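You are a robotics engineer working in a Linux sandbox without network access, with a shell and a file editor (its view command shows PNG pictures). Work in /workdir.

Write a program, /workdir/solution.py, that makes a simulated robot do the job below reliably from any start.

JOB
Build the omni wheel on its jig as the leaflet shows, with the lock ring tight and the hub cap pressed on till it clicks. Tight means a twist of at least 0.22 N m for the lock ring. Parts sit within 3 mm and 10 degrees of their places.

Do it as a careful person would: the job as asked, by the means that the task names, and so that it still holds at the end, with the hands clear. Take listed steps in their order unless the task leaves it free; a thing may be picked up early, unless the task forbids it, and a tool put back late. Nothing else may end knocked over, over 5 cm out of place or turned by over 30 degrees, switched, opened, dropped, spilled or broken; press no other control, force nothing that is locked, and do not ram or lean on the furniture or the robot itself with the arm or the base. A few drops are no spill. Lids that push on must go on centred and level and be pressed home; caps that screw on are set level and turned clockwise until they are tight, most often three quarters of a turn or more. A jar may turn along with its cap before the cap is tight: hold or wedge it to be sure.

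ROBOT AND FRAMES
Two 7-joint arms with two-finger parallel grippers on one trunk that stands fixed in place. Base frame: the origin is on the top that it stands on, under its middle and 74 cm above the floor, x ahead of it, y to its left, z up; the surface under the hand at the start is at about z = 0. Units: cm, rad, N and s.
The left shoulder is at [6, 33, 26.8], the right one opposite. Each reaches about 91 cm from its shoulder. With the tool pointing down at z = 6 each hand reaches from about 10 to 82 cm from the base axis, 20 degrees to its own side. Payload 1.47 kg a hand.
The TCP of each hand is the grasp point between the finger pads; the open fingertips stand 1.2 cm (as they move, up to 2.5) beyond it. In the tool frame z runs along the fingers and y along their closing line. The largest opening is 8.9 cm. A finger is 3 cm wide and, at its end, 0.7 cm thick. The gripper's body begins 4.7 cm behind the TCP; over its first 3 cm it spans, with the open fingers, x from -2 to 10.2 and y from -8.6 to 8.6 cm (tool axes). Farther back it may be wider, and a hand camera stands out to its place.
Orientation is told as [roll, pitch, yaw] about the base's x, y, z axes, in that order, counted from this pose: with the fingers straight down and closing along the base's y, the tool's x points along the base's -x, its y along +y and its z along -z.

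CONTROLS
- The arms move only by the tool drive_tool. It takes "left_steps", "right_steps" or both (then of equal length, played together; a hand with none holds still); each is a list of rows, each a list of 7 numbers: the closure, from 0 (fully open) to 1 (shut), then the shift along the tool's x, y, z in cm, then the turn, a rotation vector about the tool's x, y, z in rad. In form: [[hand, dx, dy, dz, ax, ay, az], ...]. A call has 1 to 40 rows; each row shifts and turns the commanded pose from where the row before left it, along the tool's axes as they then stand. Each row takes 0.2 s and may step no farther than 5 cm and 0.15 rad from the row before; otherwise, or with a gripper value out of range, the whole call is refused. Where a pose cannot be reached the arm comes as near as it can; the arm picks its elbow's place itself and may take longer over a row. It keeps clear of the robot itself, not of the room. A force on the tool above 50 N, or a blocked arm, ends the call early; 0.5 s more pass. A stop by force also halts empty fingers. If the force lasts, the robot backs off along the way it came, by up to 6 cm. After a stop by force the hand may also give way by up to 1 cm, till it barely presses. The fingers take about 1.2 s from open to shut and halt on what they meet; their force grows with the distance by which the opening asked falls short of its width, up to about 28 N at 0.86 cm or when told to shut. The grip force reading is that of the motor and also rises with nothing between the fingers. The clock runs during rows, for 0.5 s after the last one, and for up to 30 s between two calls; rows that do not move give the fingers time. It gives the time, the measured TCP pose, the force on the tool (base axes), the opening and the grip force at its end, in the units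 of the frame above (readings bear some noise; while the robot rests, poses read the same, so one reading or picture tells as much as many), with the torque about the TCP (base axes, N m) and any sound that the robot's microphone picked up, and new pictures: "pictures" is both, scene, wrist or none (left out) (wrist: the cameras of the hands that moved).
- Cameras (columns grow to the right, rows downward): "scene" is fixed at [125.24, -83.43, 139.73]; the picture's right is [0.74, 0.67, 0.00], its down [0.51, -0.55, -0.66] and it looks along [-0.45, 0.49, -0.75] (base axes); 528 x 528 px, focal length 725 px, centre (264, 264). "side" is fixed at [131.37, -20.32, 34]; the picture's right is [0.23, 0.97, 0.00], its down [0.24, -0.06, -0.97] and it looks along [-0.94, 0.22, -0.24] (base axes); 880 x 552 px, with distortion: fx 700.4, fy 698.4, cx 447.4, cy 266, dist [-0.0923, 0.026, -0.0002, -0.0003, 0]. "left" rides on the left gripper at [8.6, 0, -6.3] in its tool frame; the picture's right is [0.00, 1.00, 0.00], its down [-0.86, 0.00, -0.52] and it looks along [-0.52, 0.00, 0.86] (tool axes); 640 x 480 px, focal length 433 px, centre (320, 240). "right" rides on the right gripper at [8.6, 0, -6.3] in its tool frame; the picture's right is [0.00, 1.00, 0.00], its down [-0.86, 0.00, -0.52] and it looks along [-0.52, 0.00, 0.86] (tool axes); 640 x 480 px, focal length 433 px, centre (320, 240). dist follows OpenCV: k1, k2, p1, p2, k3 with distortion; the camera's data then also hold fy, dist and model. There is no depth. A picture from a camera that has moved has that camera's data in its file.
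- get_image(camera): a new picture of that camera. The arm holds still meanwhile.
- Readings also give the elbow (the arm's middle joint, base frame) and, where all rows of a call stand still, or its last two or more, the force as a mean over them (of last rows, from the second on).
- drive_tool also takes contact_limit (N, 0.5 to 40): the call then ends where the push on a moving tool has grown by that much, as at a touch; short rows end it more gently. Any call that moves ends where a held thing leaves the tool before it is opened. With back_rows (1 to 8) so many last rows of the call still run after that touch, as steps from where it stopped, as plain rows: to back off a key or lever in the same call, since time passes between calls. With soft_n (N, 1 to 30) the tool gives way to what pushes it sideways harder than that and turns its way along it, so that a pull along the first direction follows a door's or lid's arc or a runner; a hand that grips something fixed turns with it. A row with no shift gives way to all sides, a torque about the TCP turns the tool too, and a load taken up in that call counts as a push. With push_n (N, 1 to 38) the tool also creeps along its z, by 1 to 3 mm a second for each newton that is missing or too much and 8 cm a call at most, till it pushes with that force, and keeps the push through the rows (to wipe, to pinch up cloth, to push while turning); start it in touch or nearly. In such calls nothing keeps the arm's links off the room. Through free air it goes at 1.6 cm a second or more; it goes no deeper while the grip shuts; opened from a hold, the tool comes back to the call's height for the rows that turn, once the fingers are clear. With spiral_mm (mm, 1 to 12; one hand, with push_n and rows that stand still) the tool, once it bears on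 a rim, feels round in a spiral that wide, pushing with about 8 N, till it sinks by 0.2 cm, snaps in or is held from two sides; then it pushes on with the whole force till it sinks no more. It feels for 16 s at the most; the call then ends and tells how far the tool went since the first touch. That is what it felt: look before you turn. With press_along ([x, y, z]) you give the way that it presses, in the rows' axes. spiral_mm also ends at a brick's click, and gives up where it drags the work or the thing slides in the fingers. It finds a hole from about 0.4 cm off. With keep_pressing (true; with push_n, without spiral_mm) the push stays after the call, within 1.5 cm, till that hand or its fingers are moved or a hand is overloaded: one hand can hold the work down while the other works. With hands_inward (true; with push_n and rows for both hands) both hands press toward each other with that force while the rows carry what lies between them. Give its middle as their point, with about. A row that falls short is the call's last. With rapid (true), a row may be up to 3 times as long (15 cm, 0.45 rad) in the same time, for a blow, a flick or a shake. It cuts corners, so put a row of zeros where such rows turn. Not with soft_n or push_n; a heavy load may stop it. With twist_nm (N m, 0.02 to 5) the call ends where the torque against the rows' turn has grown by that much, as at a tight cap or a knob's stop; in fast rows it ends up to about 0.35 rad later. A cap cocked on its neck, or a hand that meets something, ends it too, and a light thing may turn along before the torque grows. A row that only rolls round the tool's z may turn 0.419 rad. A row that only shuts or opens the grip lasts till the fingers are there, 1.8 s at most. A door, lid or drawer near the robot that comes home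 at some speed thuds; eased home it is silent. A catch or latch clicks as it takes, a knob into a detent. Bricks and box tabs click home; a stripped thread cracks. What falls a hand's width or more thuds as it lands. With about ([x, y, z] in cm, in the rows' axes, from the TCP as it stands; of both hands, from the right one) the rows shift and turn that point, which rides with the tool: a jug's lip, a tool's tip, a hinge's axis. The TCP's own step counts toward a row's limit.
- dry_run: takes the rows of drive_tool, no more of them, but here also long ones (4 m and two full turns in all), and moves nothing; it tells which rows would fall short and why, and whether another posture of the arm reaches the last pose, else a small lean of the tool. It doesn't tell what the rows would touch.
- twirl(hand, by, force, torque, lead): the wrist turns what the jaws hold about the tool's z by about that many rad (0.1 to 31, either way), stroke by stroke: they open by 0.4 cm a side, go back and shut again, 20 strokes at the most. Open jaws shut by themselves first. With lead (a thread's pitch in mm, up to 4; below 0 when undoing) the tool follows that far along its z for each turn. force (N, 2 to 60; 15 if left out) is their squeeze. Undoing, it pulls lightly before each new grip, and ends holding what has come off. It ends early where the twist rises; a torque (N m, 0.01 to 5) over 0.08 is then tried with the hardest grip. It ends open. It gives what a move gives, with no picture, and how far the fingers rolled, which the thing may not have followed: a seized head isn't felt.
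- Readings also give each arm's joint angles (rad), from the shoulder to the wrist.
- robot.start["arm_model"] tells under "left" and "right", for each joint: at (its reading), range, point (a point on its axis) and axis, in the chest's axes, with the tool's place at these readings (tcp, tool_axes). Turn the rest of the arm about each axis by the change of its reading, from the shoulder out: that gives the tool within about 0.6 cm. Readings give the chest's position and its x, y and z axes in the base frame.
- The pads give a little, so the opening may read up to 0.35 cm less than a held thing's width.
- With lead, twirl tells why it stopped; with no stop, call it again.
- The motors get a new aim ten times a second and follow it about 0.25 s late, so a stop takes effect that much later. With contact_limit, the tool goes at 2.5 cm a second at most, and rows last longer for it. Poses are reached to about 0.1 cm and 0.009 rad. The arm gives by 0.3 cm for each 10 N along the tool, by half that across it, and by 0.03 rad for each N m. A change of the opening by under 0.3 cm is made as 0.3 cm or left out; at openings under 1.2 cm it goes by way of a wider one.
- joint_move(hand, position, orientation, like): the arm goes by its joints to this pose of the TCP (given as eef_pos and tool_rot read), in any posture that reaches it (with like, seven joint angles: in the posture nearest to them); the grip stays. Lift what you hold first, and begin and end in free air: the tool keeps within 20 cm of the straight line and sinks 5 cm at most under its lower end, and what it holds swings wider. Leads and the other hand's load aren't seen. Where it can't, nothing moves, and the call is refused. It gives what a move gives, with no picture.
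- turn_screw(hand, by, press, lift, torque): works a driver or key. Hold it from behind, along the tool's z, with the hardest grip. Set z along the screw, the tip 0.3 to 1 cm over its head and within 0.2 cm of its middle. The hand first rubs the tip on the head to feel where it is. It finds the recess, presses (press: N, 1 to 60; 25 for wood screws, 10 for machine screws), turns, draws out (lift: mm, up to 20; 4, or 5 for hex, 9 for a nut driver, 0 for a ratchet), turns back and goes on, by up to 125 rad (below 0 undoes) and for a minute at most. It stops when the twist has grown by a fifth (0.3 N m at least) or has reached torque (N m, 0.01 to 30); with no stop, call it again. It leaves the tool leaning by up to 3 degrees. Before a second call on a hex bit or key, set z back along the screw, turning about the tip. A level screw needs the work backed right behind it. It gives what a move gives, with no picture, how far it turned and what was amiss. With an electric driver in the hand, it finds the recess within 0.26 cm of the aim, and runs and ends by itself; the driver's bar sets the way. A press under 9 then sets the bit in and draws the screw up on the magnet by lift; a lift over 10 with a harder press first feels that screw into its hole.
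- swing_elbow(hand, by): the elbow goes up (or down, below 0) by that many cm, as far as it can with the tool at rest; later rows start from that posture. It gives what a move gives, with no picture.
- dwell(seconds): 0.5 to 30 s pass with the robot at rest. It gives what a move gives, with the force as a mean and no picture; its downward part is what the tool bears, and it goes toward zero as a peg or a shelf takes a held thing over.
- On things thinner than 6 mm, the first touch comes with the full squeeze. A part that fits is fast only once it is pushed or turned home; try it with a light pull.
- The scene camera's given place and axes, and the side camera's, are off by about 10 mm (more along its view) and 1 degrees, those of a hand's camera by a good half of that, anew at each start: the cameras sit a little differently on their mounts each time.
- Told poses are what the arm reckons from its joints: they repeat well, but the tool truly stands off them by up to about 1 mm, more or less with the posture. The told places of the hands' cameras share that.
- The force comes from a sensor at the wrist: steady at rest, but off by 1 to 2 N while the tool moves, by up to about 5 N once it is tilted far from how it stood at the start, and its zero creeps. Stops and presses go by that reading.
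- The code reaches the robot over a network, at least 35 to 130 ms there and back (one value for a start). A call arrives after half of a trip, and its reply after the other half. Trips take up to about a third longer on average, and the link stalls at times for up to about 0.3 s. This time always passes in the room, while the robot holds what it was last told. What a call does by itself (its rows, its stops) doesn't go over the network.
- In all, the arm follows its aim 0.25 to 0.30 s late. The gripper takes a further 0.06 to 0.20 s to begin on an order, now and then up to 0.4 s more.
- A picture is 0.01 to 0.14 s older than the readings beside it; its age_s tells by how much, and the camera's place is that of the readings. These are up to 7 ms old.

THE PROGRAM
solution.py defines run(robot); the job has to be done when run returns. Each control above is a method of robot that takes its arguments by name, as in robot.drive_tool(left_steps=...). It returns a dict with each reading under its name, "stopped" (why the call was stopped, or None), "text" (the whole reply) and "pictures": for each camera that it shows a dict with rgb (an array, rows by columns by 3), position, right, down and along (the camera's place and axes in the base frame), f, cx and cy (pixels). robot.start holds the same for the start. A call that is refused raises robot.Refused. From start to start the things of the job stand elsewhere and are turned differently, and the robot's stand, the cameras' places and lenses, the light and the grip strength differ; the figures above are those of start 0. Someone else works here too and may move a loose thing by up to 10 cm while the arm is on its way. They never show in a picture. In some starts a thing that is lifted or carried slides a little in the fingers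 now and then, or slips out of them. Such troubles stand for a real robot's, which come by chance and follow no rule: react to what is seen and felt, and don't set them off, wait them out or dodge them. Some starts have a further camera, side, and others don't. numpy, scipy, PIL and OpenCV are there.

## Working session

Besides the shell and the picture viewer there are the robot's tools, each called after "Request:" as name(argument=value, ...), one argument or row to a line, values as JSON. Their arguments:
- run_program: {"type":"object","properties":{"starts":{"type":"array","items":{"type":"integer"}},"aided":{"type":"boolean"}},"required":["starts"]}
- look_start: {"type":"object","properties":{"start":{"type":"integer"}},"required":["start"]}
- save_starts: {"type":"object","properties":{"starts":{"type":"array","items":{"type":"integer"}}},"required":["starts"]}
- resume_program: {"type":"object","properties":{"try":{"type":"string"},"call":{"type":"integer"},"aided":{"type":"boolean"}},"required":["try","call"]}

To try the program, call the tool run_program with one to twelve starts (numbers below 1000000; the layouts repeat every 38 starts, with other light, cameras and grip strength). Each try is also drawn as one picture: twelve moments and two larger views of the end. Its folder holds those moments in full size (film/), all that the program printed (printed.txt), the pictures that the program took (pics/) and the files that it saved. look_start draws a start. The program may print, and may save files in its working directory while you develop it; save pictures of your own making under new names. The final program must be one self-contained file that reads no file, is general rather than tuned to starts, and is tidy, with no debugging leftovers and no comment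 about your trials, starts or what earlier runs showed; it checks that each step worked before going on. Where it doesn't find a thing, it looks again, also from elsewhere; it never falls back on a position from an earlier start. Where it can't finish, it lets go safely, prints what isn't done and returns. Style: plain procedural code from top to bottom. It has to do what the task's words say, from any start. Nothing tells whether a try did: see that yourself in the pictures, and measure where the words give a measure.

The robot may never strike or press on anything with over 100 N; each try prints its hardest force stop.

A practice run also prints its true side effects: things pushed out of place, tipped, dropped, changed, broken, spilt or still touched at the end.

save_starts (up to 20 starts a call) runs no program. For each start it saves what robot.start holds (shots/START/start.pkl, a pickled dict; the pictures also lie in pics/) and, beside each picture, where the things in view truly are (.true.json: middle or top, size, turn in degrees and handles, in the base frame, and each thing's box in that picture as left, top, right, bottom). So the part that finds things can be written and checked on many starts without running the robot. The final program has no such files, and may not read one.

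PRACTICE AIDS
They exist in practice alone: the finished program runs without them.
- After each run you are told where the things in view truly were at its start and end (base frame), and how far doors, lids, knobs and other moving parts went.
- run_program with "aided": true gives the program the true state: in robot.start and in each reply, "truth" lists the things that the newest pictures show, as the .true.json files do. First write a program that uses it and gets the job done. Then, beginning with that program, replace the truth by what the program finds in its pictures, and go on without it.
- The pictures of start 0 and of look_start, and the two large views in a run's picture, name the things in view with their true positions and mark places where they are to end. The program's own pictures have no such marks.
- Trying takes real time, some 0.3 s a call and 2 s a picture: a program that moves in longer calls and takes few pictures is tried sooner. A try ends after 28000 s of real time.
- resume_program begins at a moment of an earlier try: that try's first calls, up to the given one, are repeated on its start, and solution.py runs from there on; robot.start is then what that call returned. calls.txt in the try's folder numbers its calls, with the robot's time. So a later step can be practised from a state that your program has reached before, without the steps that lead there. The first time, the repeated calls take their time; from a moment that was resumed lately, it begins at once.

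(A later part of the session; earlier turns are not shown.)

```bash
cd /workdir; cat src/a_head.py src/b_shapes.py src/c_vision.py
```

```text
"""Builds the omni wheel on its jig: hub, grooved plate, six rollers, cover plate, lock ring, hub cap.

Lengths are in cm and angles in rad. A pose is a 4 x 4 matrix in the base frame.
"""
import contextlib

import cv2
import numpy as np
from scipy.sparse.csgraph import dijkstra
from scipy.spatial.distance import cdist
from scipy.spatial.transform import Rotation

HANDS = ("left", "right")
SIXTH = np.pi / 3


class Trouble(Exception):
    """A step did not work out."""


class Blocked(Trouble):
    """An arm could not go where it was meant to."""


# ---------------------------------------------------------------- poses

def spin(axis, angle):
    """Rotation matrices about x, y or z (axis 0, 1, 2) for one angle or an array of them."""
    angle = np.asarray(angle, float)
    i, j = (axis + 1) % 3, (axis + 2) % 3
    m = np.zeros(angle.shape + (3, 3))
    m[..., axis, axis] = 1
    m[..., i, i] = m[..., j, j] = np.cos(angle)
    m[..., j, i] = np.sin(angle)
    m[..., i, j] = -np.sin(angle)
    return m


def frame(position=(0, 0, 0), rotation=np.eye(3)):
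    pose = np.eye(4)
    pose[:3, :3], pose[:3, 3] = rotation, position
    return pose


def shift(x=0.0, y=0.0, z=0.0, yaw=0.0):
    return frame((x, y, z), spin(2, yaw))


def nudge(six):
    return frame(six[:3], Rotation.from_rotvec(six[3:6]).as_matrix())


def between(a, b):
    """Shift and rotation vector that lead from pose a to pose b, in the axes of a."""
    step = np.linalg.inv(a) @ b
    return np.r_[step[:3, 3], Rotation.from_matrix(step[:3, :3]).as_rotvec()]


def apply(pose, points):
    return np.asarray(points, float) @ pose[:3, :3].T + pose[:3, 3]


def heading(pose):
    return np.arctan2(pose[1, 0], pose[0, 0])


def wrap(angle, period=2 * np.pi):
    return (angle + period / 2) % period - period / 2


def apart(a, b):
    return np.linalg.norm(a[:2, 3] - b[:2, 3])


def leaning(angle):
    return frame(rotation=spin(1, angle))


DOWN = frame(rotation=np.diag([-1.0, 1.0, -1.0]))


# ---------------------------------------------------------------- shapes, each a list of convex pieces from the top down

def turned(profile, sides=48, x=0.0, y=0.0):
    """Corner points of a round or hexagonal body; the profile lists (distance to the flats, height)."""
    a = (np.arange(sides) + 0.5) * 2 * np.pi / sides
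    k = 1 / np.cos(np.pi / sides)
    return np.vstack([np.c_[x + k * r * np.cos(a), y + k * r * np.sin(a), np.full(sides, z)] for r, z in profile])


def slab(corners, low, high):
    return np.array([(x, y, z) for z in (low, high) for x, y in corners], float)


def oblong(half_x, half_y, low, high):
    return slab([(-half_x, -half_y), (half_x, -half_y), (half_x, half_y), (-half_x, half_y)], low, high)


def spoked(height):
    """A plate with a hexagonal hole and six spokes; a roller's bay lies along x."""
    rim = [(6.34 * np.sin(a), 6.34 * np.cos(a)) for a in np.linspace(-0.232, 0.232, 5)]
    sector = [slab(rim + [(0.42, 4.38), (-0.42, 4.38)], 0, height),
              slab([(-0.42, 2.3), (0.42, 2.3), (0.42, 4.5), (-0.42, 4.5)], 0, height),
              slab([(1.46, -0.843), (2.4, -1.386), (2.4, 1.386), (1.46, 0.843)], 0, height)]
    return [piece @ spin(2, k * SIXTH) for k in range(6) for piece in sector]


JIG_SEAT, JIG_POST = 2.5, 3.8
JIG_HALF = (8.49, 4.47)
SCREWS = [(x, y) for x in (-7.44, 7.44) for y in (-3.42, 3.42)]
FLANGE, PLATE_THICK, COVER_THICK, COVER_HIGH, HUB_HIGH = 1.2, 0.9, 0.4, 1.4, 5.6
RING_HIGH, CAP_HIGH = 1.12, 1.5
ROLLER_R, ROLLER_ORBIT, BOARD_TOP = 1.35, 5.2, 1.0
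BARREL = [(1.355 - 0.109 * z * z, z) for z in np.linspace(-1.58, 1.58, 9)]

SHAPES = {
    "jig": [turned([(0.425, 1.03)], 24, x, y) for x, y in SCREWS] + [turned([(2.04, 2.36)]), oblong(*JIG_HALF, 0, 0.82)],
    "hub": [turned([(0.575, HUB_HIGH)]), turned([(0.7, 4.89), (0.7, 5.35), (0.575, HUB_HIGH)]),
            turned([(1.095, 3.44), (1.095, 4.66), (0.96, 4.89)]),
            turned([(1.41, 3.09), (1.15, 3.44)], 6), turned([(1.41, FLANGE), (1.41, 3.09)], 6),
            turned([(2.19, FLANGE)]), turned([(2.19, 0), (2.19, FLANGE)]), turned([(2.19, 0)])],
    "grooved plate": spoked(PLATE_THICK),
    "cover plate": spoked(COVER_THICK) + [turned([(2.17, 0), (2.17, COVER_HIGH)])],
    "roller": [turned(BARREL, 32) @ spin(1, np.pi / 2)],
    "lock ring": [turned([(2.26, 0), (2.26, RING_HIGH)])],
    "hub cap": [turned([(1.36, 0), (1.36, 1.12), (1.3, 1.24), (0.75, 1.4), (0.3, CAP_HIGH)])],
    "board": [oblong(8.0, 7.8, 0, BOARD_TOP)],
}
COLOUR = {"jig": "black", "hub": "metal", "grooved plate": "black", "cover plate": "red", "roller": "green",
          "lock ring": "blue", "hub cap": "yellow", "board": "wood"}
PERIOD = {"jig": np.pi, "hub": SIXTH, "grooved plate": SIXTH, "cover plate": SIXTH, "roller": np.pi,
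          "lock ring": 0.0, "hub cap": 0.0, "board": np.pi / 2}
SURE = {"jig": 0.55, "hub": 0.4, "grooved plate": 0.45, "cover plate": 0.5, "roller": 0.55, "lock ring": 0.55,
        "hub cap": 0.55}  # the share of a part's outline that has to show for it to count as seen

LEAFLET_FACE = frame((0, -9.5, 0.2), spin(0, 1.082))
LEAFLET = np.array([(x, y, z) for x in (-21, 21) for y, z in ((-9.65, 0), (4.6, 26.7), (9.65, 0))])
LEAFLET_PRINT = {"black": [(-17.7, 23.2), (-13, 22.2), (5, 23.6), (-8, 3.1), (-14, 4.7), (13.7, 6.6), (6, 3.1)],
                 "red": [(-15, 14.7), (-10, 6.4), (9.9, 7.3), (9.9, 2.3)],
                 "green": [(15.2, 22.3), (15.4, 24.5), (-10.4, 4.9), (-13, 6.1), (7.1, 4.8), (12.6, 4.8)],
                 "blue": [(-6.1, 14.3), (-4, 14.3), (-1, 17.6)],
                 "yellow": [(5, 14.3), (9, 17.6), (9.9, 4.8), (-10.2, 8.3)],
                 "blank": [(15, 14), (18, 11), (13, 11), (13, 17), (0, 4), (-3, 7.5), (2.5, 6), (-18, 8), (-17, 2), (17.5, 5),
                           (10, 28.5), (17, 28.5), (-8.7, 15.5), (1, 14.5), (-9, 24), (-18, 19.5), (9.5, 23.5)]}


def corners_of(kind):
    return np.vstack(SHAPES[kind])


def middle_of(kind):
    return (corners_of(kind).min(0) + corners_of(kind).max(0)) / 2


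def lowest(kind, pose):
    return apply(pose, corners_of(kind))[:, 2].min()


def turned_over(kind, pose):
    return pose @ shift(*middle_of(kind)) @ leaning(np.pi) @ shift(*-middle_of(kind))


def tip_reach(width):
    """How far the fingertips stand beyond the TCP at this opening."""
    return 1.2 + np.sqrt(5.5 ** 2 - (width / 2 - 0.89) ** 2) - 4.2


def finger_shapes(width):
    tip = tip_reach(width)
    side = [(-0.03, 0.03), (0.75, 0.03), (1.2, -2.0), (3.2, -6.0), (-0.03, -6.0)]
    return [np.array([(x, s * (width / 2 + y), tip + z) for x in (-1.53, 1.53) for y, z in side]) for s in (-1, 1)]


# ---------------------------------------------------------------- pictures

MOUNT = {name: np.zeros(6) for name in ("scene", "side", *HANDS)}  # how each camera sits off its told place
EDGE = {"red": 0.04, "green": 0.04, "blue": 0.04, "yellow": 0.04, "black": 0.04, "metal": 0.02}  # faintest edge that counts


def camera(shot):
    return shot["camera"] @ nudge(MOUNT[shot["name"]])


def project(shot, points, pose=None):
    """Pixels of points given in the base frame; what is out of the lens's reach lands far outside the picture."""
    pose = camera(shot) if pose is None else pose
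    local = (points - pose[:3, 3]) @ pose[:3, :3]
    xy = local[..., :2] / np.maximum(local[..., 2:], 0.5)
    r2 = np.minimum((xy ** 2).sum(-1, keepdims=True), 1.5)
    return xy * (1 + shot["dist"][0] * r2 + shot["dist"][1] * r2 ** 2) * shot["focal"] + shot["centre"]


def distance(shot, points):
    return np.minimum(np.linalg.norm(points - shot["camera"][:3, 3], axis=-1), 254)


def sample(image, uv):
    uv = np.clip(uv, -999, 9999).astype(np.float32)
    return cv2.remap(image, uv[..., 0], uv[..., 1], cv2.INTER_LINEAR, borderValue=0)


def paint(mask, uv, value=1.0):
    corners = np.round(np.clip(uv, -4000, 4000) * 8).astype(np.int32)
    cv2.fillConvexPoly(mask, cv2.convexHull(corners), value, shift=3)


def tint(shot, colour):
    """How much each pixel looks like this colour, judged against the light grey table."""
    if colour not in shot:
        rgb = shot["rgb"].astype(np.float32)
        some = rgb[::4, ::4].reshape(-1, 3) + 1
        pale = some[some.min(1) / some.max(1) >= np.percentile(some.min(1) / some.max(1), 40)]
        pale = pale[pale.sum(1) >= 0.6 * np.percentile(pale.sum(1), 90)]
        shot["smooth"] = cv2.GaussianBlur(rgb, (0, 0), 0.7) / np.median(pale, 0)
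        r, g, b = np.moveaxis(shot["smooth"], 2, 0)
        grey = 0.3 * r + 0.5 * g + 0.2 * b
        shot["red"] = (r - np.maximum(g, b)) / (r + 0.15)
        shot["green"] = (g - np.maximum(r, b)) / (g + 0.15)
        shot["blue"] = (b - np.maximum(r, 0.8 * g)) / (b + 0.15)
        shot["yellow"] = (np.minimum(r, 1.2 * g) - b) / (np.minimum(r, 1.2 * g) + 0.15)
        shot["black"] = -np.log(grey + 0.25)
        shot["metal"] = grey
    return shot[colour]


def outline(shot, kind, pose, screens=()):
    """Points on the part's visible edges (in its own frame) and the outward normals there (in the picture).

    Screens are convex things that hide what lies lower than their top.
    """
    eye = camera(shot)
    layered = kind in ("jig", "hub")
    tops, body = np.full(shot["depth"].shape, -9, np.float32), np.zeros_like(shot["depth"])
    for screen in sorted(screens, key=lambda screen: screen[:, 2].max()):
        paint(tops, project(shot, screen, eye), float(screen[:, 2].max()))
    nearest_first = SHAPES[kind][::1 if (eye[:3, 3] - pose[:3, 3]) @ pose[:3, 2] > 0 else -1]
    flat = [project(shot, apply(pose, piece), eye) for piece in nearest_first]
    if not layered:
        for uv in flat:
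            paint(body, uv)
    points, normals = [], []
    for piece, uv in zip(nearest_first, flat):
        a = cv2.convexHull(uv.astype(np.float32), returnPoints=False).ravel()
        b = np.roll(a, -1)
        length = np.linalg.norm(uv[b] - uv[a], axis=1) + 1e-9
        ends = np.cumsum(length)
        at = np.arange(1.0, ends[-1], max(3.0, ends[-1] / 200))
        i = np.searchsorted(ends, at)
        t = 1 - ((ends[i] - at) / length[i])[:, None]
        here = uv[a[i]] + t * (uv[b[i]] - uv[a[i]])
        out = ((uv[b] - uv[a]) / length[:, None])[i] @ [[0, -1], [1, 0]]
        out *= np.sign(((here - uv[a].mean(0)) * out).sum(1))[:, None]
        if len(at):
            near = here[:, None] + out[:, None] * np.array([-3, 0, 2, 3.5])[:, None]
            spots = piece[a[i]] + t * (piece[b[i]] - piece[a[i]])
            seen = sample(tops, near).max(1) < apply(pose, spots)[:, 2] + 0.1
            seen &= sample(shot["depth"], near).min(1) > distance(shot, apply(pose, spots))
            seen &= sample(body, near)[:, 0 if layered else 2:].max(1) == 0
            points.append(spots[seen])
            normals.append(out[seen])
        if layered:
            paint(body, uv)
    return np.vstack(points + [np.zeros((0, 3))]), np.vstack(normals + [np.zeros((0, 2))])


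def edges(shot, kind, pose, span, screens=()):
    """For each outline point: where the picture's edge lies within span pixels of it, and whether there is one."""
    points, normals = outline(shot, kind, pose, screens)
    if len(points) == 0:
        return points, normals, np.zeros((0, 2)), np.zeros(0, bool)
    here = project(shot, apply(pose, points))
    steps = np.arange(-span - 1, span + 1.1, 0.5)
    line = here[:, None] + normals[:, None] * steps[:, None]
    along = (normals @ [[0, 1], [-1, 0]])[:, None]
    image = tint(shot, COLOUR[kind])
    profile = sum(sample(image, line + k * along) for k in (-1, 0, 1)) / 3
    slope = profile[:, :-2] - profile[:, 2:]
    if kind in ("jig", "hub"):
        slope = np.abs(slope)
    slope[sample(shot["depth"], line[:, 1:-1]) < distance(shot, apply(pose, points))[:, None]] = 0
    peak = (slope[:, 1:-1] >= slope[:, :-2]) & (slope[:, 1:-1] >= slope[:, 2:])
    k = np.argmax(peak * slope[:, 1:-1] * np.exp(-(steps[2:-2] / span) ** 2), 1) + 1
    found = peak.any(1) & (slope[np.arange(len(k)), k] > EDGE[COLOUR[kind]])
    if COLOUR[kind] not in ("black", "metal"):
        profile = sum(sample(shot["smooth"], line + k * along) for k in (-1, 0, 1))
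        slope = np.linalg.norm(profile[:, :-2] - profile[:, 2:], axis=2)
        k = np.argmax(slope[:, 1:-1] * np.exp(-((np.arange(1, slope.shape[1] - 1) - k[:, None]) / 5) ** 2), 1) + 1
    low, top, high = (slope[np.arange(len(k)), k + d] for d in (-1, 0, 1))
    fine = np.clip((high - low) / np.maximum(2 * (2 * top - low - high), 1e-6), -0.5, 0.5)
    return points, normals, here + normals * (steps[k + 1] + 0.5 * fine)[:, None], found


def freedom(kind, shift_by=0.0, lift_by=0.0, tilt_by=0.0, turn_by=0.0):
    """Slack for a fit, without the turns that the part's shape doesn't show."""
    return [shift_by, shift_by, lift_by, tilt_by * (kind != "roller"), tilt_by, turn_by * (PERIOD[kind] > 0)]


def fit(shots, kind, pose, slack, screens=(), spans=(8, 5, 3, 2.5), mount=False, about=None):
    """Lays the part's outline on the pictures' edges. Gives the pose and the share of the outline that agrees.

    slack is how far the pose may be off in each of six freedoms, told in its own frame or in the frame about.
    With mount, the camera's seat is fitted too.
    """
    name = shots[0]["name"]
    about = pose if about is None else about
    within = np.linalg.inv(about) @ pose
    scale = np.r_[slack, np.array([0.6, 0.6, 0.6, 0.02, 0.02, 0.02]) * mount]
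    free = np.flatnonzero(scale)
    value, seat = np.zeros(12), MOUNT[name].copy()
    for span in spans:
        seen = [edges(shot, kind, about @ nudge(value) @ within, span, screens) for shot in shots]
        found = np.concatenate([s[3] for s in seen])
        if found.sum() < 12:
            return pose, 0.0

        def misses(v):
            at, off = about @ nudge(v) @ within, nudge(seat + v[6:])
            return np.concatenate([((project(shot, apply(at, p), shot["camera"] @ off) - target) * n).sum(1)
                                   for shot, (p, n, target, _) in zip(shots, seen)])

        miss = misses(value)
        jacobian = np.stack([(misses(value + 1e-4 * np.eye(12)[i]) - miss) / 1e-4 for i in free], 1) * scale[free]
        step = np.zeros(len(free))
        for _ in range(6):
            weight = found / (1 + ((miss + jacobian @ step) / (0.25 * span)) ** 2)
            step = -np.linalg.solve(jacobian.T * weight @ jacobian + np.eye(len(free)),
                                    jacobian.T * weight @ miss + value[free] / scale[free])
        value[free] += step * scale[free]
        MOUNT[name] = seat + value[6:]
    return about @ nudge(value) @ within, float(np.mean(found & (np.abs(misses(value)) < 1.2)))


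def snap(shot, kind, pose, reach, turn, screens=()):
    """The pose within this reach and turn at which the part's outline covers the most edges."""
    image = cv2.GaussianBlur(tint(shot, COLOUR[kind]), (0, 0), 1.2)
    slopes = [cv2.Sobel(image, cv2.CV_32F, *d, scale=1 / 8) for d in ((1, 0), (0, 1))]
    steps = np.arange(-reach, reach + 1e-6, 0.1)
    moves = np.stack(np.meshgrid(steps, steps, [0.0]), -1).reshape(-1, 3)
    best = (-1.0, pose)
    for angle in np.arange(-turn, turn + 1e-6, 0.04):
        at = pose @ shift(yaw=angle)
        points, normals = (x[::2] for x in outline(shot, kind, at, screens))
        if len(points) < 10:
            continue
        uv = project(shot, apply(at, points) + moves[:, None])
        slope = -(sample(slopes[0], uv) * normals[:, 0] + sample(slopes[1], uv) * normals[:, 1])
        slope = np.abs(slope) if kind in ("jig", "hub") else slope
        score = np.clip(slope / EDGE[COLOUR[kind]], 0, 1.5).mean(1)
        if score.max() > best[0]:
            best = (score.max(), shift(*moves[score.argmax()]) @ at)
    return best[1]


def glitter(grey, ink, scale):
    """Bare metal has the table's grey, and shows only by how the light changes over it."""
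    grey = cv2.GaussianBlur(grey, (0, 0), 0.7 * scale)
    change = cv2.morphologyEx(grey, cv2.MORPH_GRADIENT, np.ones((5 * scale, 5 * scale))) / (grey + 0.3)
    near_ink = cv2.dilate(cv2.erode(ink, np.ones((3 * scale, 3 * scale))), np.ones((9 * scale, 9 * scale)))
    return np.clip(change / 0.12 - 0.7, 0, 1) * (1 - near_ink)


def stain(shot, colour):
    """Which pixels are of this colour, from 0 to 1; "ink" is any colour or black."""
    key, hues = colour + " stain", ("red", "green", "blue", "yellow")
    if key not in shot:
        if colour == "ink":
            value = np.max([stain(shot, c) for c in (*hues, "black")], 0)
        elif colour == "black":
            value = np.minimum((0.5 - tint(shot, "metal")) / 0.12, (0.3 - np.max([tint(shot, c) for c in hues], 0)) / 0.1)
        elif colour == "metal":
            value = glitter(tint(shot, "metal"), stain(shot, "ink"), 3)
        elif colour == "wood":
            value = np.maximum(tint(shot, "yellow"), tint(shot, "green")) / 0.1 - 2
        else:
            value = (tint(shot, colour) - (0.45 if colour == "yellow" else 0.15)) / 0.1
        shot[key] = np.clip(value, 0, 1).astype(np.float32)
    return shot[key]


def visible(shot, points, screens=()):
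    """1 for the points that are in the picture and neither behind the robot nor in line with a screen, else 0."""
    depth = shot["depth"].copy()
    eye = camera(shot)
    for screen in screens:
        if ((screen - eye[:3, 3]) @ eye[:3, 2]).max() > 1:
            paint(depth, project(shot, screen, eye), 0)
    return (sample(depth, project(shot, points, eye)) > distance(shot, points)).astype(np.float32)


def spot(shot, kind, middle, reach, screens=()):
    """Where on the table within reach of the middle the picture shows the part, as a list of (score, pose)."""
    corners = corners_of(kind)
    radius = np.linalg.norm(corners[:, :2], axis=1).max()
    cell = 0.2 + 0.03 * radius
    steps = np.arange(-reach - 12, reach + 12, cell)
    level = middle[2, 3] + {"jig": 0.8, "hub": 1.8, "roller": 0.0}.get(kind, 0.7 * corners[:, 2].max())
    ground = np.stack(np.meshgrid(steps + middle[0, 3], steps + middle[1, 3], [level]), -1)[:, :, 0]
    uv = project(shot, ground)
    seen = visible(shot, ground, screens) * (camera(shot)[2, 3] > 0.3 * distance(shot, ground))
    if kind == "hub":
        grey = sample(tint(shot, "metal"), uv)
        ink = np.max([sample(stain(shot, c), uv) for c in ("red", "green", "blue", "yellow")] + [grey < 0.3], 0)
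        marks = glitter(grey, ink, 1) * seen
        clutter = np.maximum(glitter(grey, 0 * ink, 1) * seen, 0.3 * (1 - seen))
    else:
        marks = clutter = sample(stain(shot, COLOUR[kind]), uv) * seen
    half = int((max(radius, corners[:, 2].max()) + 3) / cell)
    slant = camera(shot)[:2, 2] / max(-camera(shot)[2, 2], 0.6)
    gap = 0.5 + 0.15 * np.ptp(corners[:, 2])
    best, turns = np.zeros(seen.shape), np.zeros(seen.shape)
    for yaw in np.arange(0, PERIOD[kind], 0.1) if radius > 5 else [0.0]:
        inside = np.zeros((2 * half + 1,) * 2, np.uint8)
        for piece in SHAPES[kind]:
            points = apply(shift(z=middle[2, 3] - level, yaw=yaw), piece)
            paint(inside, (points[:, :2] + points[:, 2:] * slant) / cell + half)
        far = cv2.distanceTransform(1 - inside, cv2.DIST_L2, 5) * cell
        outside = (far > gap) & (far < gap + 1.2)
        part, part_seen, rim, rim_seen = [cv2.filter2D(image, -1, (area / area.sum()).astype(np.float32)) for image, area in
                                          ((marks, inside), (seen, inside), (clutter, outside), (seen, outside))]
        score = (part / np.maximum(part_seen, 0.6) - rim / np.maximum(rim_seen, 0.3)) * np.minimum(1, 2 * rim_seen)
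        turns[score > best] = yaw
        best = np.maximum(best, score)
    best[np.hypot(*np.meshgrid(steps, steps)) > reach] = 0
    peaks = (best == cv2.dilate(best, np.ones((15, 15)))) & (best > 0.2)
    found = [(best[j, i], shift(*ground[j, i, :2], middle[2, 3], turns[j, i])) for j, i in np.argwhere(peaks)]
    return sorted(found, key=lambda item: -item[0])[:12]


def hunt(shots, kind, point, alike, covers):
    """The pose near the point, in any attitude, at which the part lies best on its colour in all pictures: (score, pose).

    What is alike may be taken for the part, and what covers may hide it; neither speaks against a pose.
    """
    dice = np.random.default_rng(0)
    inner = [piece + 0.15 * (piece.mean(0) - piece) / np.linalg.norm(piece.mean(0) - piece, axis=1)[:, None] for piece in SHAPES[kind]]
    inner = dice.permutation(np.vstack(inner))[:120]
    votes = []
    for shot in shots:
        marks, clear = stain(shot, COLOUR[kind]), (shot["depth"] > distance(shot, np.array(point)) + 5).astype(np.float32)
        for screen in alike:
            paint(clear, project(shot, screen), 0)
        against = (1 - marks) * clear
        for screen in covers:
            paint(against, project(shot, screen), 0)
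        votes.append(marks * clear - against)

    def merit(points, blur):
        return sum(sample(cv2.GaussianBlur(vote, (0, 0), blur), project(shot, points)) for shot, vote in zip(shots, votes)).mean(1)

    reach = 0.55 * distance(shots[0], np.array(point))
    cloud = dice.uniform((-reach, -reach, 0), (reach, reach, 10), (32000, 1, 3)) + np.multiply(point, (1, 1, 0))
    cloud = cloud[np.argsort(-merit(cloud, 3))[:400 if "plate" in kind else 80], 0]
    axes = dice.normal(0, 1, (30000, 3)) * [1, 1, 0]
    turns = Rotation.from_rotvec(axes * 0.3).as_matrix() if "plate" in kind else Rotation.random(30000, 0).as_matrix()
    turns = turns @ spin(2, dice.uniform(0, SIXTH, 30000))
    places = dice.choice(cloud, 30000) - np.einsum("nij,nj->ni", turns, dice.choice(inner, 30000))
    for scatter in 0.8 ** np.arange(12):
        points = inner[:int(40 / scatter)] @ np.swapaxes(turns, 1, 2) + places[:, None]
        score = merit(points, 1 + 6 * scatter) + np.minimum(points[..., 2].min(1) + scatter, 0)
        best = np.argsort(-score)[:int(30 + 400 * scatter)]
        found = (score[best[0]] / len(shots), frame(places[best[0]], turns[best[0]]))
        some, noise = np.resize(best, 4000), dice.normal(0, scatter, (4000, 6)) * (np.arange(4000) >= len(best))[:, None]
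        places = places[some] + 0.4 * noise[:, :3]
        turns = Rotation.from_rotvec(0.6 * noise[:, 3:] / np.linalg.norm(inner, axis=1).max()).as_matrix() @ turns[some]
    return found


def polish(shots, kind, pose, screens):
    """Fits a rough pose in all freedoms, again and again from new attitudes. Gives the best pose and its share."""
    dice, middle = np.random.default_rng(0), shift(*middle_of(kind))
    best = (pose, 0.0)
    for scatter in np.r_[0.0, np.repeat({"hub": (0.5, 0.3, 0.15), "hub cap": (2.0, 2.0, 0.5)}.get(kind, (0.1,)), 10)]:
        about = best[0] @ middle @ nudge(dice.normal(0, 1, 6) * np.repeat([0.2, scatter], 3))
        found = fit(shots, kind, about @ np.linalg.inv(middle), freedom(kind, 0.7, 0.7, 0.3, 0.3), screens, (12, 8, 5, 3, 2.5),
                    about=about)
        best = max(best, found, key=lambda item: item[1])
    return best


def bore_shows(shots, cap):
    """Whether the pictures show the cap's dark bore at its open end rather than at its dome."""
    votes = 0.0
    for shot in shots:
        facing = (cap[:3, 3] - camera(shot)[:3, 3]) @ cap[:3, 2] / distance(shot, cap[:3, 3])
        inner, outer = (sample(tint(shot, "metal"), project(shot, apply(cap, turned([(r, 1.35 * (facing < 0))]))[None])).mean()
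                        for r in (0.3, 1.05))
        votes += facing * (0.75 - inner / (outer + 0.01))
    return votes > 0


def spot_leaflet(shot):
    """Where the picture shows the leaflet's print best, as (score, pose)."""
    eye = camera(shot)

    def grid(*axes):
        return np.stack(np.meshgrid(*axes), -1).reshape(-1, 3)

    def best_of(places, blur, count):
        turn, foot = spin(2, places[:, 2]), places * [1, 1, 0]
        middle = foot + turn @ apply(LEAFLET_FACE, (0, 15, 0))
        sight = eye[:3, 3] - middle
        facing = (sight * (turn @ LEAFLET_FACE[:3, 2])).sum(1) > 0.15 * np.linalg.norm(sight, axis=1)
        ahead = -sight @ eye[:3, 2] > 0.5 * np.linalg.norm(sight, axis=1)
        some = np.flatnonzero(facing & ahead)
        sums = np.zeros((2, 2, len(places)))
        for colour, marks in LEAFLET_PRINT.items():
            image = cv2.GaussianBlur(stain(shot, "ink" if colour == "blank" else colour), (0, 0), blur)
            marks = apply(LEAFLET_FACE, np.c_[marks, np.zeros(len(marks))])
            for first in range(0, len(some), 20000):
                i = some[first:first + 20000]
                points = marks @ np.swapaxes(turn[i], 1, 2) + foot[i, None]
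                clear = visible(shot, points)
                sums[int(colour == "blank")][:, i] += [(sample(image, project(shot, points, eye)) * clear).sum(1), clear.sum(1)]
        score = sums[0, 0] / (sums[0, 1] + 4) - (sums[1, 0] + 0.3) / (sums[1, 1] + 2)
        return score.max(), places[np.argsort(-score)[:count]]

    blur = 4.0 if shot["name"] in HANDS else 2.0
    _, rough = best_of(grid(np.arange(-20, 105, 1.5), np.arange(-90, 90, 1.5), np.arange(0, 2 * np.pi, 0.1)), 1.6 * blur, 20)
    near = grid(np.arange(-1.2, 1.3, 0.3), np.arange(-1.2, 1.3, 0.3), np.arange(-0.08, 0.09, 0.02))
    score, [(x, y, yaw)] = best_of((rough[:, None] + near).reshape(-1, 3), blur, 1)
    return score, shift(x, y, 0, yaw)
```

```bash
cd /workdir; cat src/d_arms.py src/e_moves.py
```

```text
# ---------------------------------------------------------------- the arms and what they must keep clear of

SIDE = {"left": -1.0, "right": 1.0}  # the left arm is the mirror image of the right one
OTHER = {"left": "right", "right": "left"}
SHOULDER = np.array([6.0, -33.0, 26.8])
UPPER, FORE, WRIST = np.array([5.25, 0, 29.3]), np.array([-7.75, 0, 34.25]), np.array([-7.6, 0, 24.68])
LIMITS = np.array([(-3.05, 3.05), (-2.02, 2.05), (-3.05, 3.05), (-0.05, 3.15), (-3.05, 3.05), (-1.65, 3.1), (-3.05, 3.05)])
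FLIP = np.diag([-1.0, -1.0, 1.0])
OPEN = 8.88
FLIGHT = HUB_HIGH + 0.7  # on their way, the arms and their loads stay above this height
EYE = frame((8.6, 0, -6.3), spin(1, -0.543) @ spin(2, np.pi / 2))

# (link, from, to, radius); links 0 to 3 count from the shoulder, 4 and 5 from the elbow, 6 from the wrist, 7 from the TCP
LINKS = [(0, (0, 0, -23), (0, 0, -12), 5.2), (0, (-7, 0, -23), (-7, 0, -23), 3.2),
         (1, (0, 0, -8), (0, 0, 0), 5.2), (1, (0, 4, 0), (0, 4, 0), 5.2),
         (2, (0, 8, 0), (0, 7, 13), 5.2), (2, (0, 2, 14), (0, 0, 19), 5.0),
         (3, (1, 0, 23), (5.25, 0, 29.3), 5.0), (3, (5.25, 3, 29.3), (5.25, -4, 29.3), 5.0),
         (4, (0, -7, 0), (-7.75, -6, 10), 4.8), (4, (-7.75, -2, 11), (-7.75, 0, 17), 4.6),
         (5, (-7.75, 0, 20), (-7.75, -6.5, 25), 4.2), (5, (-7.75, -7, 26), (-7.75, -6.5, 34.25), 4.2),
         (5, (-7.75, 0, 34.25), (-7.75, 0, 34.25), 4.4),
         (6, (0, 3, 0), (-4, 1, 0), 4.4), (6, (-7.6, 0, -1), (-7.6, 0, 9), 4.3),
         (7, (0, 0, -12), (0, 0, -12), 4.4), (7, (0, -2.5, -8.3), (0, 2.5, -8.3), 3.6), (7, (-4.6, 0, -12), (-4.6, 0, -12), 2.9),
         (7, (5.5, 0, -11.5), (9.4, 0, -7.5), 2.2)]
MAST = [((0, 0, 1), (0, 0, 5), 5.0), ((-9, 0, 11), (5, 0, 10), 3.5), ((-1, 0, 10), (-16.5, 0, 70), 2.8),
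        ((-16.5, 0, 73), (-9, 0, 80), 6.5)]

NOW = {}  # the robot, its last reading, and for each hand its closure and what it holds
ROOM = {}  # name: faces of a convex obstacle, as rows of outward normal and offset


def beads(start, end, radius):
    """A row of balls (x, y, z, radius) that stands in for a capsule."""
    count = int(np.ceil(np.linalg.norm(np.subtract(end, start)) / radius)) + 1
    return np.c_[np.linspace(start, end, count), np.full(count, radius)]


ARM_BALLS = np.vstack([beads(*link[1:]) for link in LINKS])
ARM_LINK = np.concatenate([np.full(len(beads(*link[1:])), link[0]) for link in LINKS])
MAST_BALLS = np.vstack([beads(*part) for part in MAST])


def mirror(hand):
    return np.diag([1.0, SIDE[hand], 1.0])


def chain(q):
    """Axes and origins of the right arm's links for rows of joint angles; the last of them is the tool."""
    axes = [np.broadcast_to(np.eye(3), (len(q), 3, 3))]
    for joint in range(7):
        axes.append(axes[-1] @ spin(1 if joint % 2 else 2, q[:, joint]))
    axes[7] = axes[7] @ FLIP
    shoulder = np.broadcast_to(SHOULDER, (len(q), 3))
    elbow = shoulder + axes[3] @ UPPER
    wrist = elbow + axes[4] @ FORE
    return np.stack(axes, 1), np.stack([shoulder] * 4 + [elbow] * 2 + [wrist, wrist + axes[6] @ WRIST], 1)


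def tool_at(hand, q):
    axes, origins = chain(np.array([q]))
    return frame(mirror(hand) @ origins[0, 7], mirror(hand) @ axes[0, 7] @ mirror(hand))


def arm_balls(hand, q, extra=np.zeros((0, 4))):
    """The arm's balls for rows of joint angles; extra balls ride with the tool."""
    axes, origins = chain(np.atleast_2d(q))
    balls = np.vstack([ARM_BALLS, extra * [1, SIDE[hand], 1, 1]])
    link = np.r_[ARM_LINK, np.full(len(extra), 7)]
    centres = (np.einsum("nbij,bj->nbi", axes[:, link], balls[:, :3]) + origins[:, link]) @ mirror(hand)
    return centres, balls[:, 3], link


def solve(hand, pose, rolls):
    """Joint angles that reach the pose, nan where none do; rolls are turns of the last joint off its plainest angle."""
    tool = mirror(hand) @ pose[:3, :3] @ mirror(hand) @ FLIP
    reach = mirror(hand) @ pose[:3, 3] - SHOULDER
    seen = reach @ tool
    q7 = np.tile(wrap(rolls - np.arctan2(-seen[1], -seen[0])), 4)
    swing, lean = np.repeat([1, 1, -1, -1], len(rolls)), np.repeat([1, -1, 1, -1], len(rolls))
    r6 = tool @ spin(2, -q7)
    line = reach - r6 @ WRIST
    far = np.linalg.norm(line, axis=1)
    line /= far[:, None]
    with np.errstate(invalid="ignore", divide="ignore"):
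        bend = np.arccos((far ** 2 - UPPER @ UPPER - FORE @ FORE) / (2 * np.linalg.norm(UPPER) * np.linalg.norm(FORE)))
        q4 = bend + np.arctan2(UPPER[0], UPPER[2]) - np.arctan2(FORE[0], FORE[2])
        flat = UPPER + spin(1, q4) @ FORE
        slant = np.arctan2(flat[:, 0], flat[:, 2])
        skew = (line * r6[:, :, 1]).sum(1)
        across = (r6[:, :, 1] - skew[:, None] * line) / np.sqrt(1 - skew ** 2)[:, None]
        part = -skew / np.sqrt(1 - skew ** 2) / np.tan(q4 - slant)
        below = part[:, None] * across + (swing * np.sqrt(1 - part ** 2))[:, None] * np.cross(line, across)
    r3 = np.stack([below, np.cross(line, below), line], 2) @ spin(1, -slant)
    q2 = lean * np.arccos(np.clip(r3[:, 2, 2], -1, 1))
    q1 = np.arctan2(lean * r3[:, 1, 2], lean * r3[:, 0, 2])
    q3 = np.arctan2(lean * r3[:, 2, 1], -lean * r3[:, 2, 0])
    rest = np.swapaxes(r3 @ spin(1, q4), 1, 2) @ r6
    q5, q6 = np.arctan2(-rest[:, 0, 1], rest[:, 1, 1]), np.arctan2(-rest[:, 2, 0], rest[:, 2, 2])
    return np.c_[q1, q2, q3, q4, q5, q6, q7]


def prism(pose, points, grow=0.0):
    """Faces of the upright prism round these points of a thing."""
    points = apply(pose, points)
    normals = np.vstack([spin(2, heading(pose) + np.arange(12) * np.pi / 6)[:, :, 0], (0, 0, 1)])
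    return np.c_[normals, (points @ normals.T).max(0) + grow * (1 - normals[:, 2])]


def gap_to(faces, centres, radii):
    return ((centres @ faces[:, :3].T - faces[:, 3]).max(-1) - radii).min(-1)


def gap_between(centres, radii, balls):
    far = cdist(centres.reshape(-1, 3), balls[:, :3]) - balls[:, 3]
    return (far.min(1).reshape(centres.shape[:2]) - radii).min(1)


def joints(hand):
    return np.array(NOW["reading"][hand + "_joint angles"], float)


def standing(hand, q=None, links=7):
    centres, radii, link = arm_balls(hand, joints(hand) if q is None else q)
    return np.c_[centres[0], radii][link <= links]


def hand_balls(width, load=None):
    """Balls for the fingers at this opening and for a load, given as (kind, pose in the tool's frame)."""
    tip = tip_reach(width)
    balls = [(x, s * (width / 2 + r - 0.1), tip - back, r) for x in (-1.1, 0, 1.1) for s in (-1, 1)
             for back, r in ((0.45, 0.45), (1.4, 0.55), (2.8, 0.8))]
    balls += [(0, s * (width / 2 + out), tip - back, r) for s in (-1, 1) for out, back, r in ((1.3, 4.6, 1.5), (2.4, 6.4, 1.8))]
    if load:
        corners = apply(load[1], corners_of(load[0]))
        ways = Rotation.random(20, random_state=0).apply((0, 0, 1))
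        balls += [(*corner, 0.3) for corner in corners[np.unique((corners @ ways.T).argmax(0))]]
    return np.array(balls)


def leeway(hand, q, extra, ignore=(), floor=0.0, other_links=7):
    """By how much each row of joint angles clears the room and the robot, beyond the margins that are due."""
    centres, radii, link = arm_balls(hand, q, extra)
    moving = link >= 2
    body, size = centres[:, moving], radii[moving]
    gaps = [(body[..., 2] - size).min(1) - floor, gap_between(body, size, MAST_BALLS) - 0.8,
            gap_between(body, size, standing(OTHER[hand], links=other_links)) - 2.6]
    gaps += [gap_to(faces, body, size) for name, faces in ROOM.items() if name not in ignore]
    for outer, inner in ((link >= 6, link <= 3), (link == 5, link <= 1)):
        far = np.linalg.norm(centres[:, outer, None] - centres[:, None, inner], axis=3)
        gaps.append((far - radii[outer, None] - radii[inner]).min((1, 2)) - 0.5)
    return np.min(gaps, 0)


def posture(hand, poses, extra, ignore=(), floor=0.0):
    """The most comfortable way to reach all these poses: (cost, joint angles for each), or (inf, None)."""
    rolls = np.r_[np.arange(-8, 9) * 0.02, np.arange(0.2, 2 * np.pi - 0.19, 0.06)]
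    q = [solve(hand, poses[0], rolls)]
    for pose in poses[1:]:
        same = solve(hand, pose, rolls)
        twin = same.reshape(2, 2, -1, 7)[:, ::-1].reshape(-1, 7)  # the upper arm may lean through the upright on the way
        q.append(np.where((np.abs(twin - q[-1]).sum(1) < np.abs(same - q[-1]).sum(1))[:, None], twin, same))
    q = np.stack(q, 1)
    inside = np.minimum(q - LIMITS[:, 0], LIMITS[:, 1] - q).min((1, 2))
    q = q[(inside > 0.06) & (np.abs(np.diff(q, axis=1)).max((1, 2), initial=0) < 1.2) & (q[..., 3].min(1) > 0.52)]
    if len(q) == 0:
        return np.inf, None
    inside = np.minimum(q - LIMITS[:, 0], LIMITS[:, 1] - q).min((1, 2))
    cost = (np.abs(q[..., 2]).max(1) + 0.5 * np.abs(q[..., 4]).max(1) + 4 * np.maximum(0.35 - inside, 0)
            + 3 * np.maximum(0.8 - q[..., 3].min(1), 0) + 3 * np.maximum(0.4 - q[..., 5].min(1), 0)
            + 0.06 * np.abs(q[:, 0] - joints(hand)).sum(1))
    order = np.argsort(cost)[:60]
    best = (np.inf, None)
    for some in (order[:4], order[4::2]):
        if len(some) == 0 or best[0] < cost[order[0]] + 0.3:
            break
        rows = q[some].reshape(-1, 7)
        gap = leeway(hand, rows, extra, ignore, floor, 0).reshape(len(some), -1).min(1)
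        wide = leeway(hand, rows, extra[:0], set(ROOM) - {"leaflet", "wall"}, -9, 0).reshape(len(some), -1).min(1)
        total = np.where(gap > 0, cost[some] + 0.5 * np.maximum(3 - wide, 0), np.inf)
        if total.min() < best[0]:
            best = (total.min(), q[some[total.argmin()]])
    return best


def route(hand, goal, extra):
    """Way points in joint space from where the arm is to the goal, as well clear of the room and the robot as may be."""
    start = joints(hand)
    ends = np.array([start, goal])
    at_ends = leeway(hand, ends, extra, floor=FLIGHT)
    if at_ends[1] < -0.7:
        raise Blocked(f"there is no room for the {hand} arm")
    weights = np.array([1, 1.2, 0.7, 0.8, 0.4, 0.4, 0.15])
    dice = np.random.default_rng(0)
    overhead = [np.r_[q[0], -0.45, 0, 1.1, 0, np.pi - 0.65, q[6]] for q in ends] + [goal]

    def spare(q, margin):
        needed = np.minimum((at_ends - 0.2 + 4 * cdist(q * weights, ends * weights)).min(1), margin)
        return leeway(hand, q, extra, floor=FLIGHT) - needed

    def free(a, b, margin):
        return spare(np.linspace(a, b, int(np.linalg.norm((b - a) * weights) / 0.025) + 2), margin).min() >= 0

    for spread, margin in ((0.15, 2.0), (0.35, 1.2), (0.7, min(0.3, at_ends.min() - 0.15))):
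        if free(start, goal, margin):
            return [goal]
        nodes = start + dice.uniform(-0.3, 1.3, (260, 1)).clip(0, 1) * (goal - start)
        nodes += dice.normal(0, spread, nodes.shape) * dice.uniform(0.3, 1, (260, 1))
        nodes[::3, 1], nodes[::3, 3] = dice.uniform(-0.7, 0.7, 87), dice.uniform(0.8, 2.3, 87)
        nodes[::3, 5] = np.pi - nodes[::3, 1] - nodes[::3, 3]
        nodes = nodes.clip(LIMITS[:, 0] + 0.1, LIMITS[:, 1] - 0.1)
        nodes = np.vstack([ends, nodes[spare(nodes, margin) > 0.5]])
        length = cdist(nodes * weights, nodes * weights) + 0.2
        good = set()
        for _ in range(200):
            total, before = dijkstra(length, indices=1, return_predecessors=True)
            if not np.isfinite(total[0]):
                break
            path = [0]
            while path[-1] != 1:
                path.append(before[path[-1]])
            for a, b in zip(path, path[1:]):
                if (a, b) not in good and not free(nodes[a], nodes[b], margin):
                    length[a, b] = length[b, a] = 0
                    break
                good.add((a, b))
            else:
                return list(nodes[path[1:]])
        if all(free(a, b, margin) for a, b in zip([start] + overhead, overhead)):
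            return overhead
    raise Blocked(f"no free way for the {hand} arm")
# ---------------------------------------------------------------- moving and looking

def order(control, **arguments):
    """Calls one of the robot's controls and keeps its readings; gives the reason if it was stopped."""
    try:
        reply = getattr(NOW["robot"], control)(**arguments)
    except NOW["robot"].Refused as refusal:
        raise Blocked(f"{control} was refused: {refusal}")
    NOW["reading"] = {**NOW["reading"], **reply}
    NOW["heard"] += str(reply.get("heard", ""))
    if reply["stopped"] or control == "twirl" or "push_n" in arguments:
        for hand in HANDS:
            NOW[hand]["aim"] = tool(hand)
    if "left the tool" in str(reply["stopped"]):
        raise Trouble("it slipped out of the fingers")
    return reply["stopped"]


def tool(hand):
    reading = NOW["reading"]
    turn = Rotation.from_euler("xyz", reading[hand + "_tool_rot"]).as_matrix()
    return frame(reading[hand + "_eef_pos"], turn) @ DOWN


def opening(hand):
    return NOW["reading"][hand + "_grip_width"]


def rows_to(hand, start, goal, pace):
    move = between(start, goal)
    count = int(max(1, np.ceil(np.linalg.norm(move[:3]) / pace), np.ceil(np.linalg.norm(move[3:]) / 0.13)))
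    steps = [Rotation.from_rotvec(-move[3:] * k / count).apply(move[:3] / count) for k in range(count)]
    return [[float(x) for x in (NOW[hand]["closure"], *step, *move[3:] / count)] for step in steps]


def drive(hand, rows, **options):
    for first in range(0, len(rows), 40):
        if order("drive_tool", **{hand + "_steps": rows[first:first + 40]}, **options):
            break
    return NOW["reading"]["stopped"]


def glide(hand, goal, pace=2.5, **options):
    """Moves the tool in a straight line to this pose; tells whether it met something on the way."""
    for _ in range(2):
        start, NOW[hand]["aim"] = NOW[hand]["aim"], goal
        stopped = drive(hand, rows_to(hand, start, goal, pace), **options)
        if stopped and not options:
            raise Blocked(stopped)
        off = between(tool(hand), goal)
        if stopped or np.linalg.norm(off[:3]) < 0.25 and np.linalg.norm(off[3:]) < 0.025:
            return bool(stopped)
        NOW[hand]["aim"] = tool(hand)
    if np.linalg.norm(off[:3]) > 0.6:
        raise Blocked(f"the {hand} hand fell short")
    return False


def rise(hand, height):
    glide(hand, shift(z=height) @ NOW[hand]["aim"])


def set_jaws(hand, width):
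    NOW[hand]["closure"] = float(np.clip(1 - width / OPEN, 0, 1))
    drive(hand, [[NOW[hand]["closure"]] + [0.0] * 6] * 2)


def hop(hand, q, stride):
    """Moves by the joints in legs no longer than the stride; a leg that the robot refuses is cut shorter."""
    start = joints(hand)
    for leg in np.linspace(start, q, int(np.abs(q - start)[:6].max() / stride) + 2 + 2 * (stride < 0.5))[1:]:
        pose = tool_at(hand, leg)
        angles = Rotation.from_matrix((pose @ DOWN)[:3, :3]).as_euler("xyz")
        try:
            order("joint_move", hand=hand, position=pose[:3, 3].tolist(), orientation=angles.tolist(), like=leg.tolist())
        except Blocked:
            if stride < 0.5:
                raise
            hop(hand, leg, 0.3)
        if NOW["reading"]["stopped"]:
            raise Blocked(NOW["reading"]["stopped"])
        NOW[hand]["aim"] = pose


def follow(hand, goal):
    for point in route(hand, goal, hand_balls(opening(hand), NOW[hand]["load"])):
        hop(hand, point, 0.9)


def folds(hand):
    return np.array([(q1, q2, 0, q4, 0, np.pi - q2 - q4, 1.6 * np.sign(joints(hand)[6])) for q1 in np.arange(-2.4, 2.41, 0.2)
                     for q2, q4 in ((-0.45, 1.1), (-0.45, 1.75), (-0.1, 2.0), (0.2, 1.8))])


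def make_room(hand, postures):
    """Folds the other arm away unless it is well clear of these postures and of the way there; gives the gap at them."""
    other = OTHER[hand]
    areas = [arm_balls(hand, q, hand_balls(OPEN))[:2] for q in (postures, np.linspace(joints(hand), postures[0], 8))]

    def gaps(q):
        return np.array([gap_between(*area, standing(other, q)[ARM_LINK >= 2]).min() for area in areas])

    def room(q):
        there, on_the_way = gaps(q)
        return min(there, 7) + min(there, on_the_way, 14)

    if gaps(joints(other)).min() < 6:
        options = folds(other)[leeway(other, folds(other), hand_balls(OPEN), floor=12) > 1]
        merit = np.array([room(q) + 0.1 * min(apart(tool_at(other, q), tool_at(hand, postures[-1])), 70)
                          - 1.5 * np.abs(q - joints(other))[:6].sum() for q in options])
        for q in options[np.argsort(-merit)[:6]]:
            if room(q) > room(joints(other)) + 1:
                with contextlib.suppress(Blocked):
                    follow(other, q)
                    break
    return gaps(joints(other))[0]


def travel(hand, postures):
    """Goes to the first of these postures, with the other arm out of the way of them all."""
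    NOW["busy"] = hand
    if make_room(hand, postures) < 3.5:  # this arm may itself be what hems the other one in
        make_room(OTHER[hand], folds(OTHER[hand])[::4])
        make_room(hand, postures)
    follow(hand, postures[0])


def shot_of(reading, name):
    """A picture with its camera's data; "depth" tells how far off the robot itself is at each pixel."""
    picture = reading["pictures"][name]
    axes = Rotation.from_matrix(np.c_[picture["right"], picture["down"], picture["along"]]).as_matrix()
    shot = {"rgb": picture["rgb"], "camera": frame(picture["position"], axes), "name": name,
            "focal": np.array([picture["f"], picture.get("fy", picture["f"])]), "dist": picture.get("dist", (0, 0)),
            "centre": np.array([picture["cx"], picture["cy"]]) - 0.5,
            "depth": np.full(picture["rgb"].shape[:2], 255, np.uint8)}
    eye = camera(shot)
    balls = [MAST_BALLS, *(standing(hand, links=5 if hand == name else 7) for hand in HANDS)]
    balls = np.vstack(balls + [(*(SHOULDER * [1, SIDE[hand], 0]), 7.0) for hand in HANDS])
    ring = turned([(1.0, 0.0)], 16)
    for ball in balls[np.argsort(-distance(shot, balls[:, :3]))]:
        sight = ball[:3] - eye[:3, 3]
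        if sight @ eye[:3, 2] > max(ball[3], 0.45 * np.linalg.norm(sight)):
            facing = Rotation.align_vectors([sight], [(0, 0, 1)])[0]
            rim = project(shot, ball[:3] + facing.apply(ring * ball[3] * 1.1), eye)
            paint(shot["depth"], rim, int(distance(shot, ball[:3])) - 1)
    for hand in HANDS:
        for finger in finger_shapes(opening(hand)):
            corners = apply(tool(hand), finger)
            if ((corners - eye[:3, 3]) @ eye[:3, 2]).min() > 1:
                paint(shot["depth"], project(shot, corners, eye), 0)
    return shot


def look(name):
    if name in HANDS:
        order("dwell", seconds=0.5)
    order("get_image", camera=name)
    return shot_of(NOW["reading"], name)


def view(hand, point, far, yaws):
    """Points the hand's camera at a point, with the first of these turns of the tool that the arm can reach."""
    back = shift(*-apply(EYE, (0, 0, far)))
    for tilt in (0.0, 0.3, -0.3, 0.6, -0.6):
        for yaw in yaws:
            pose = shift(*point, yaw) @ DOWN @ leaning(tilt) @ back
            _, postures = posture(hand, [pose], hand_balls(opening(hand)), floor=FLIGHT + 1)
            if postures is not None:
                with contextlib.suppress(Blocked):
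                    travel(hand, postures)
                    return look(hand)
    return None
```

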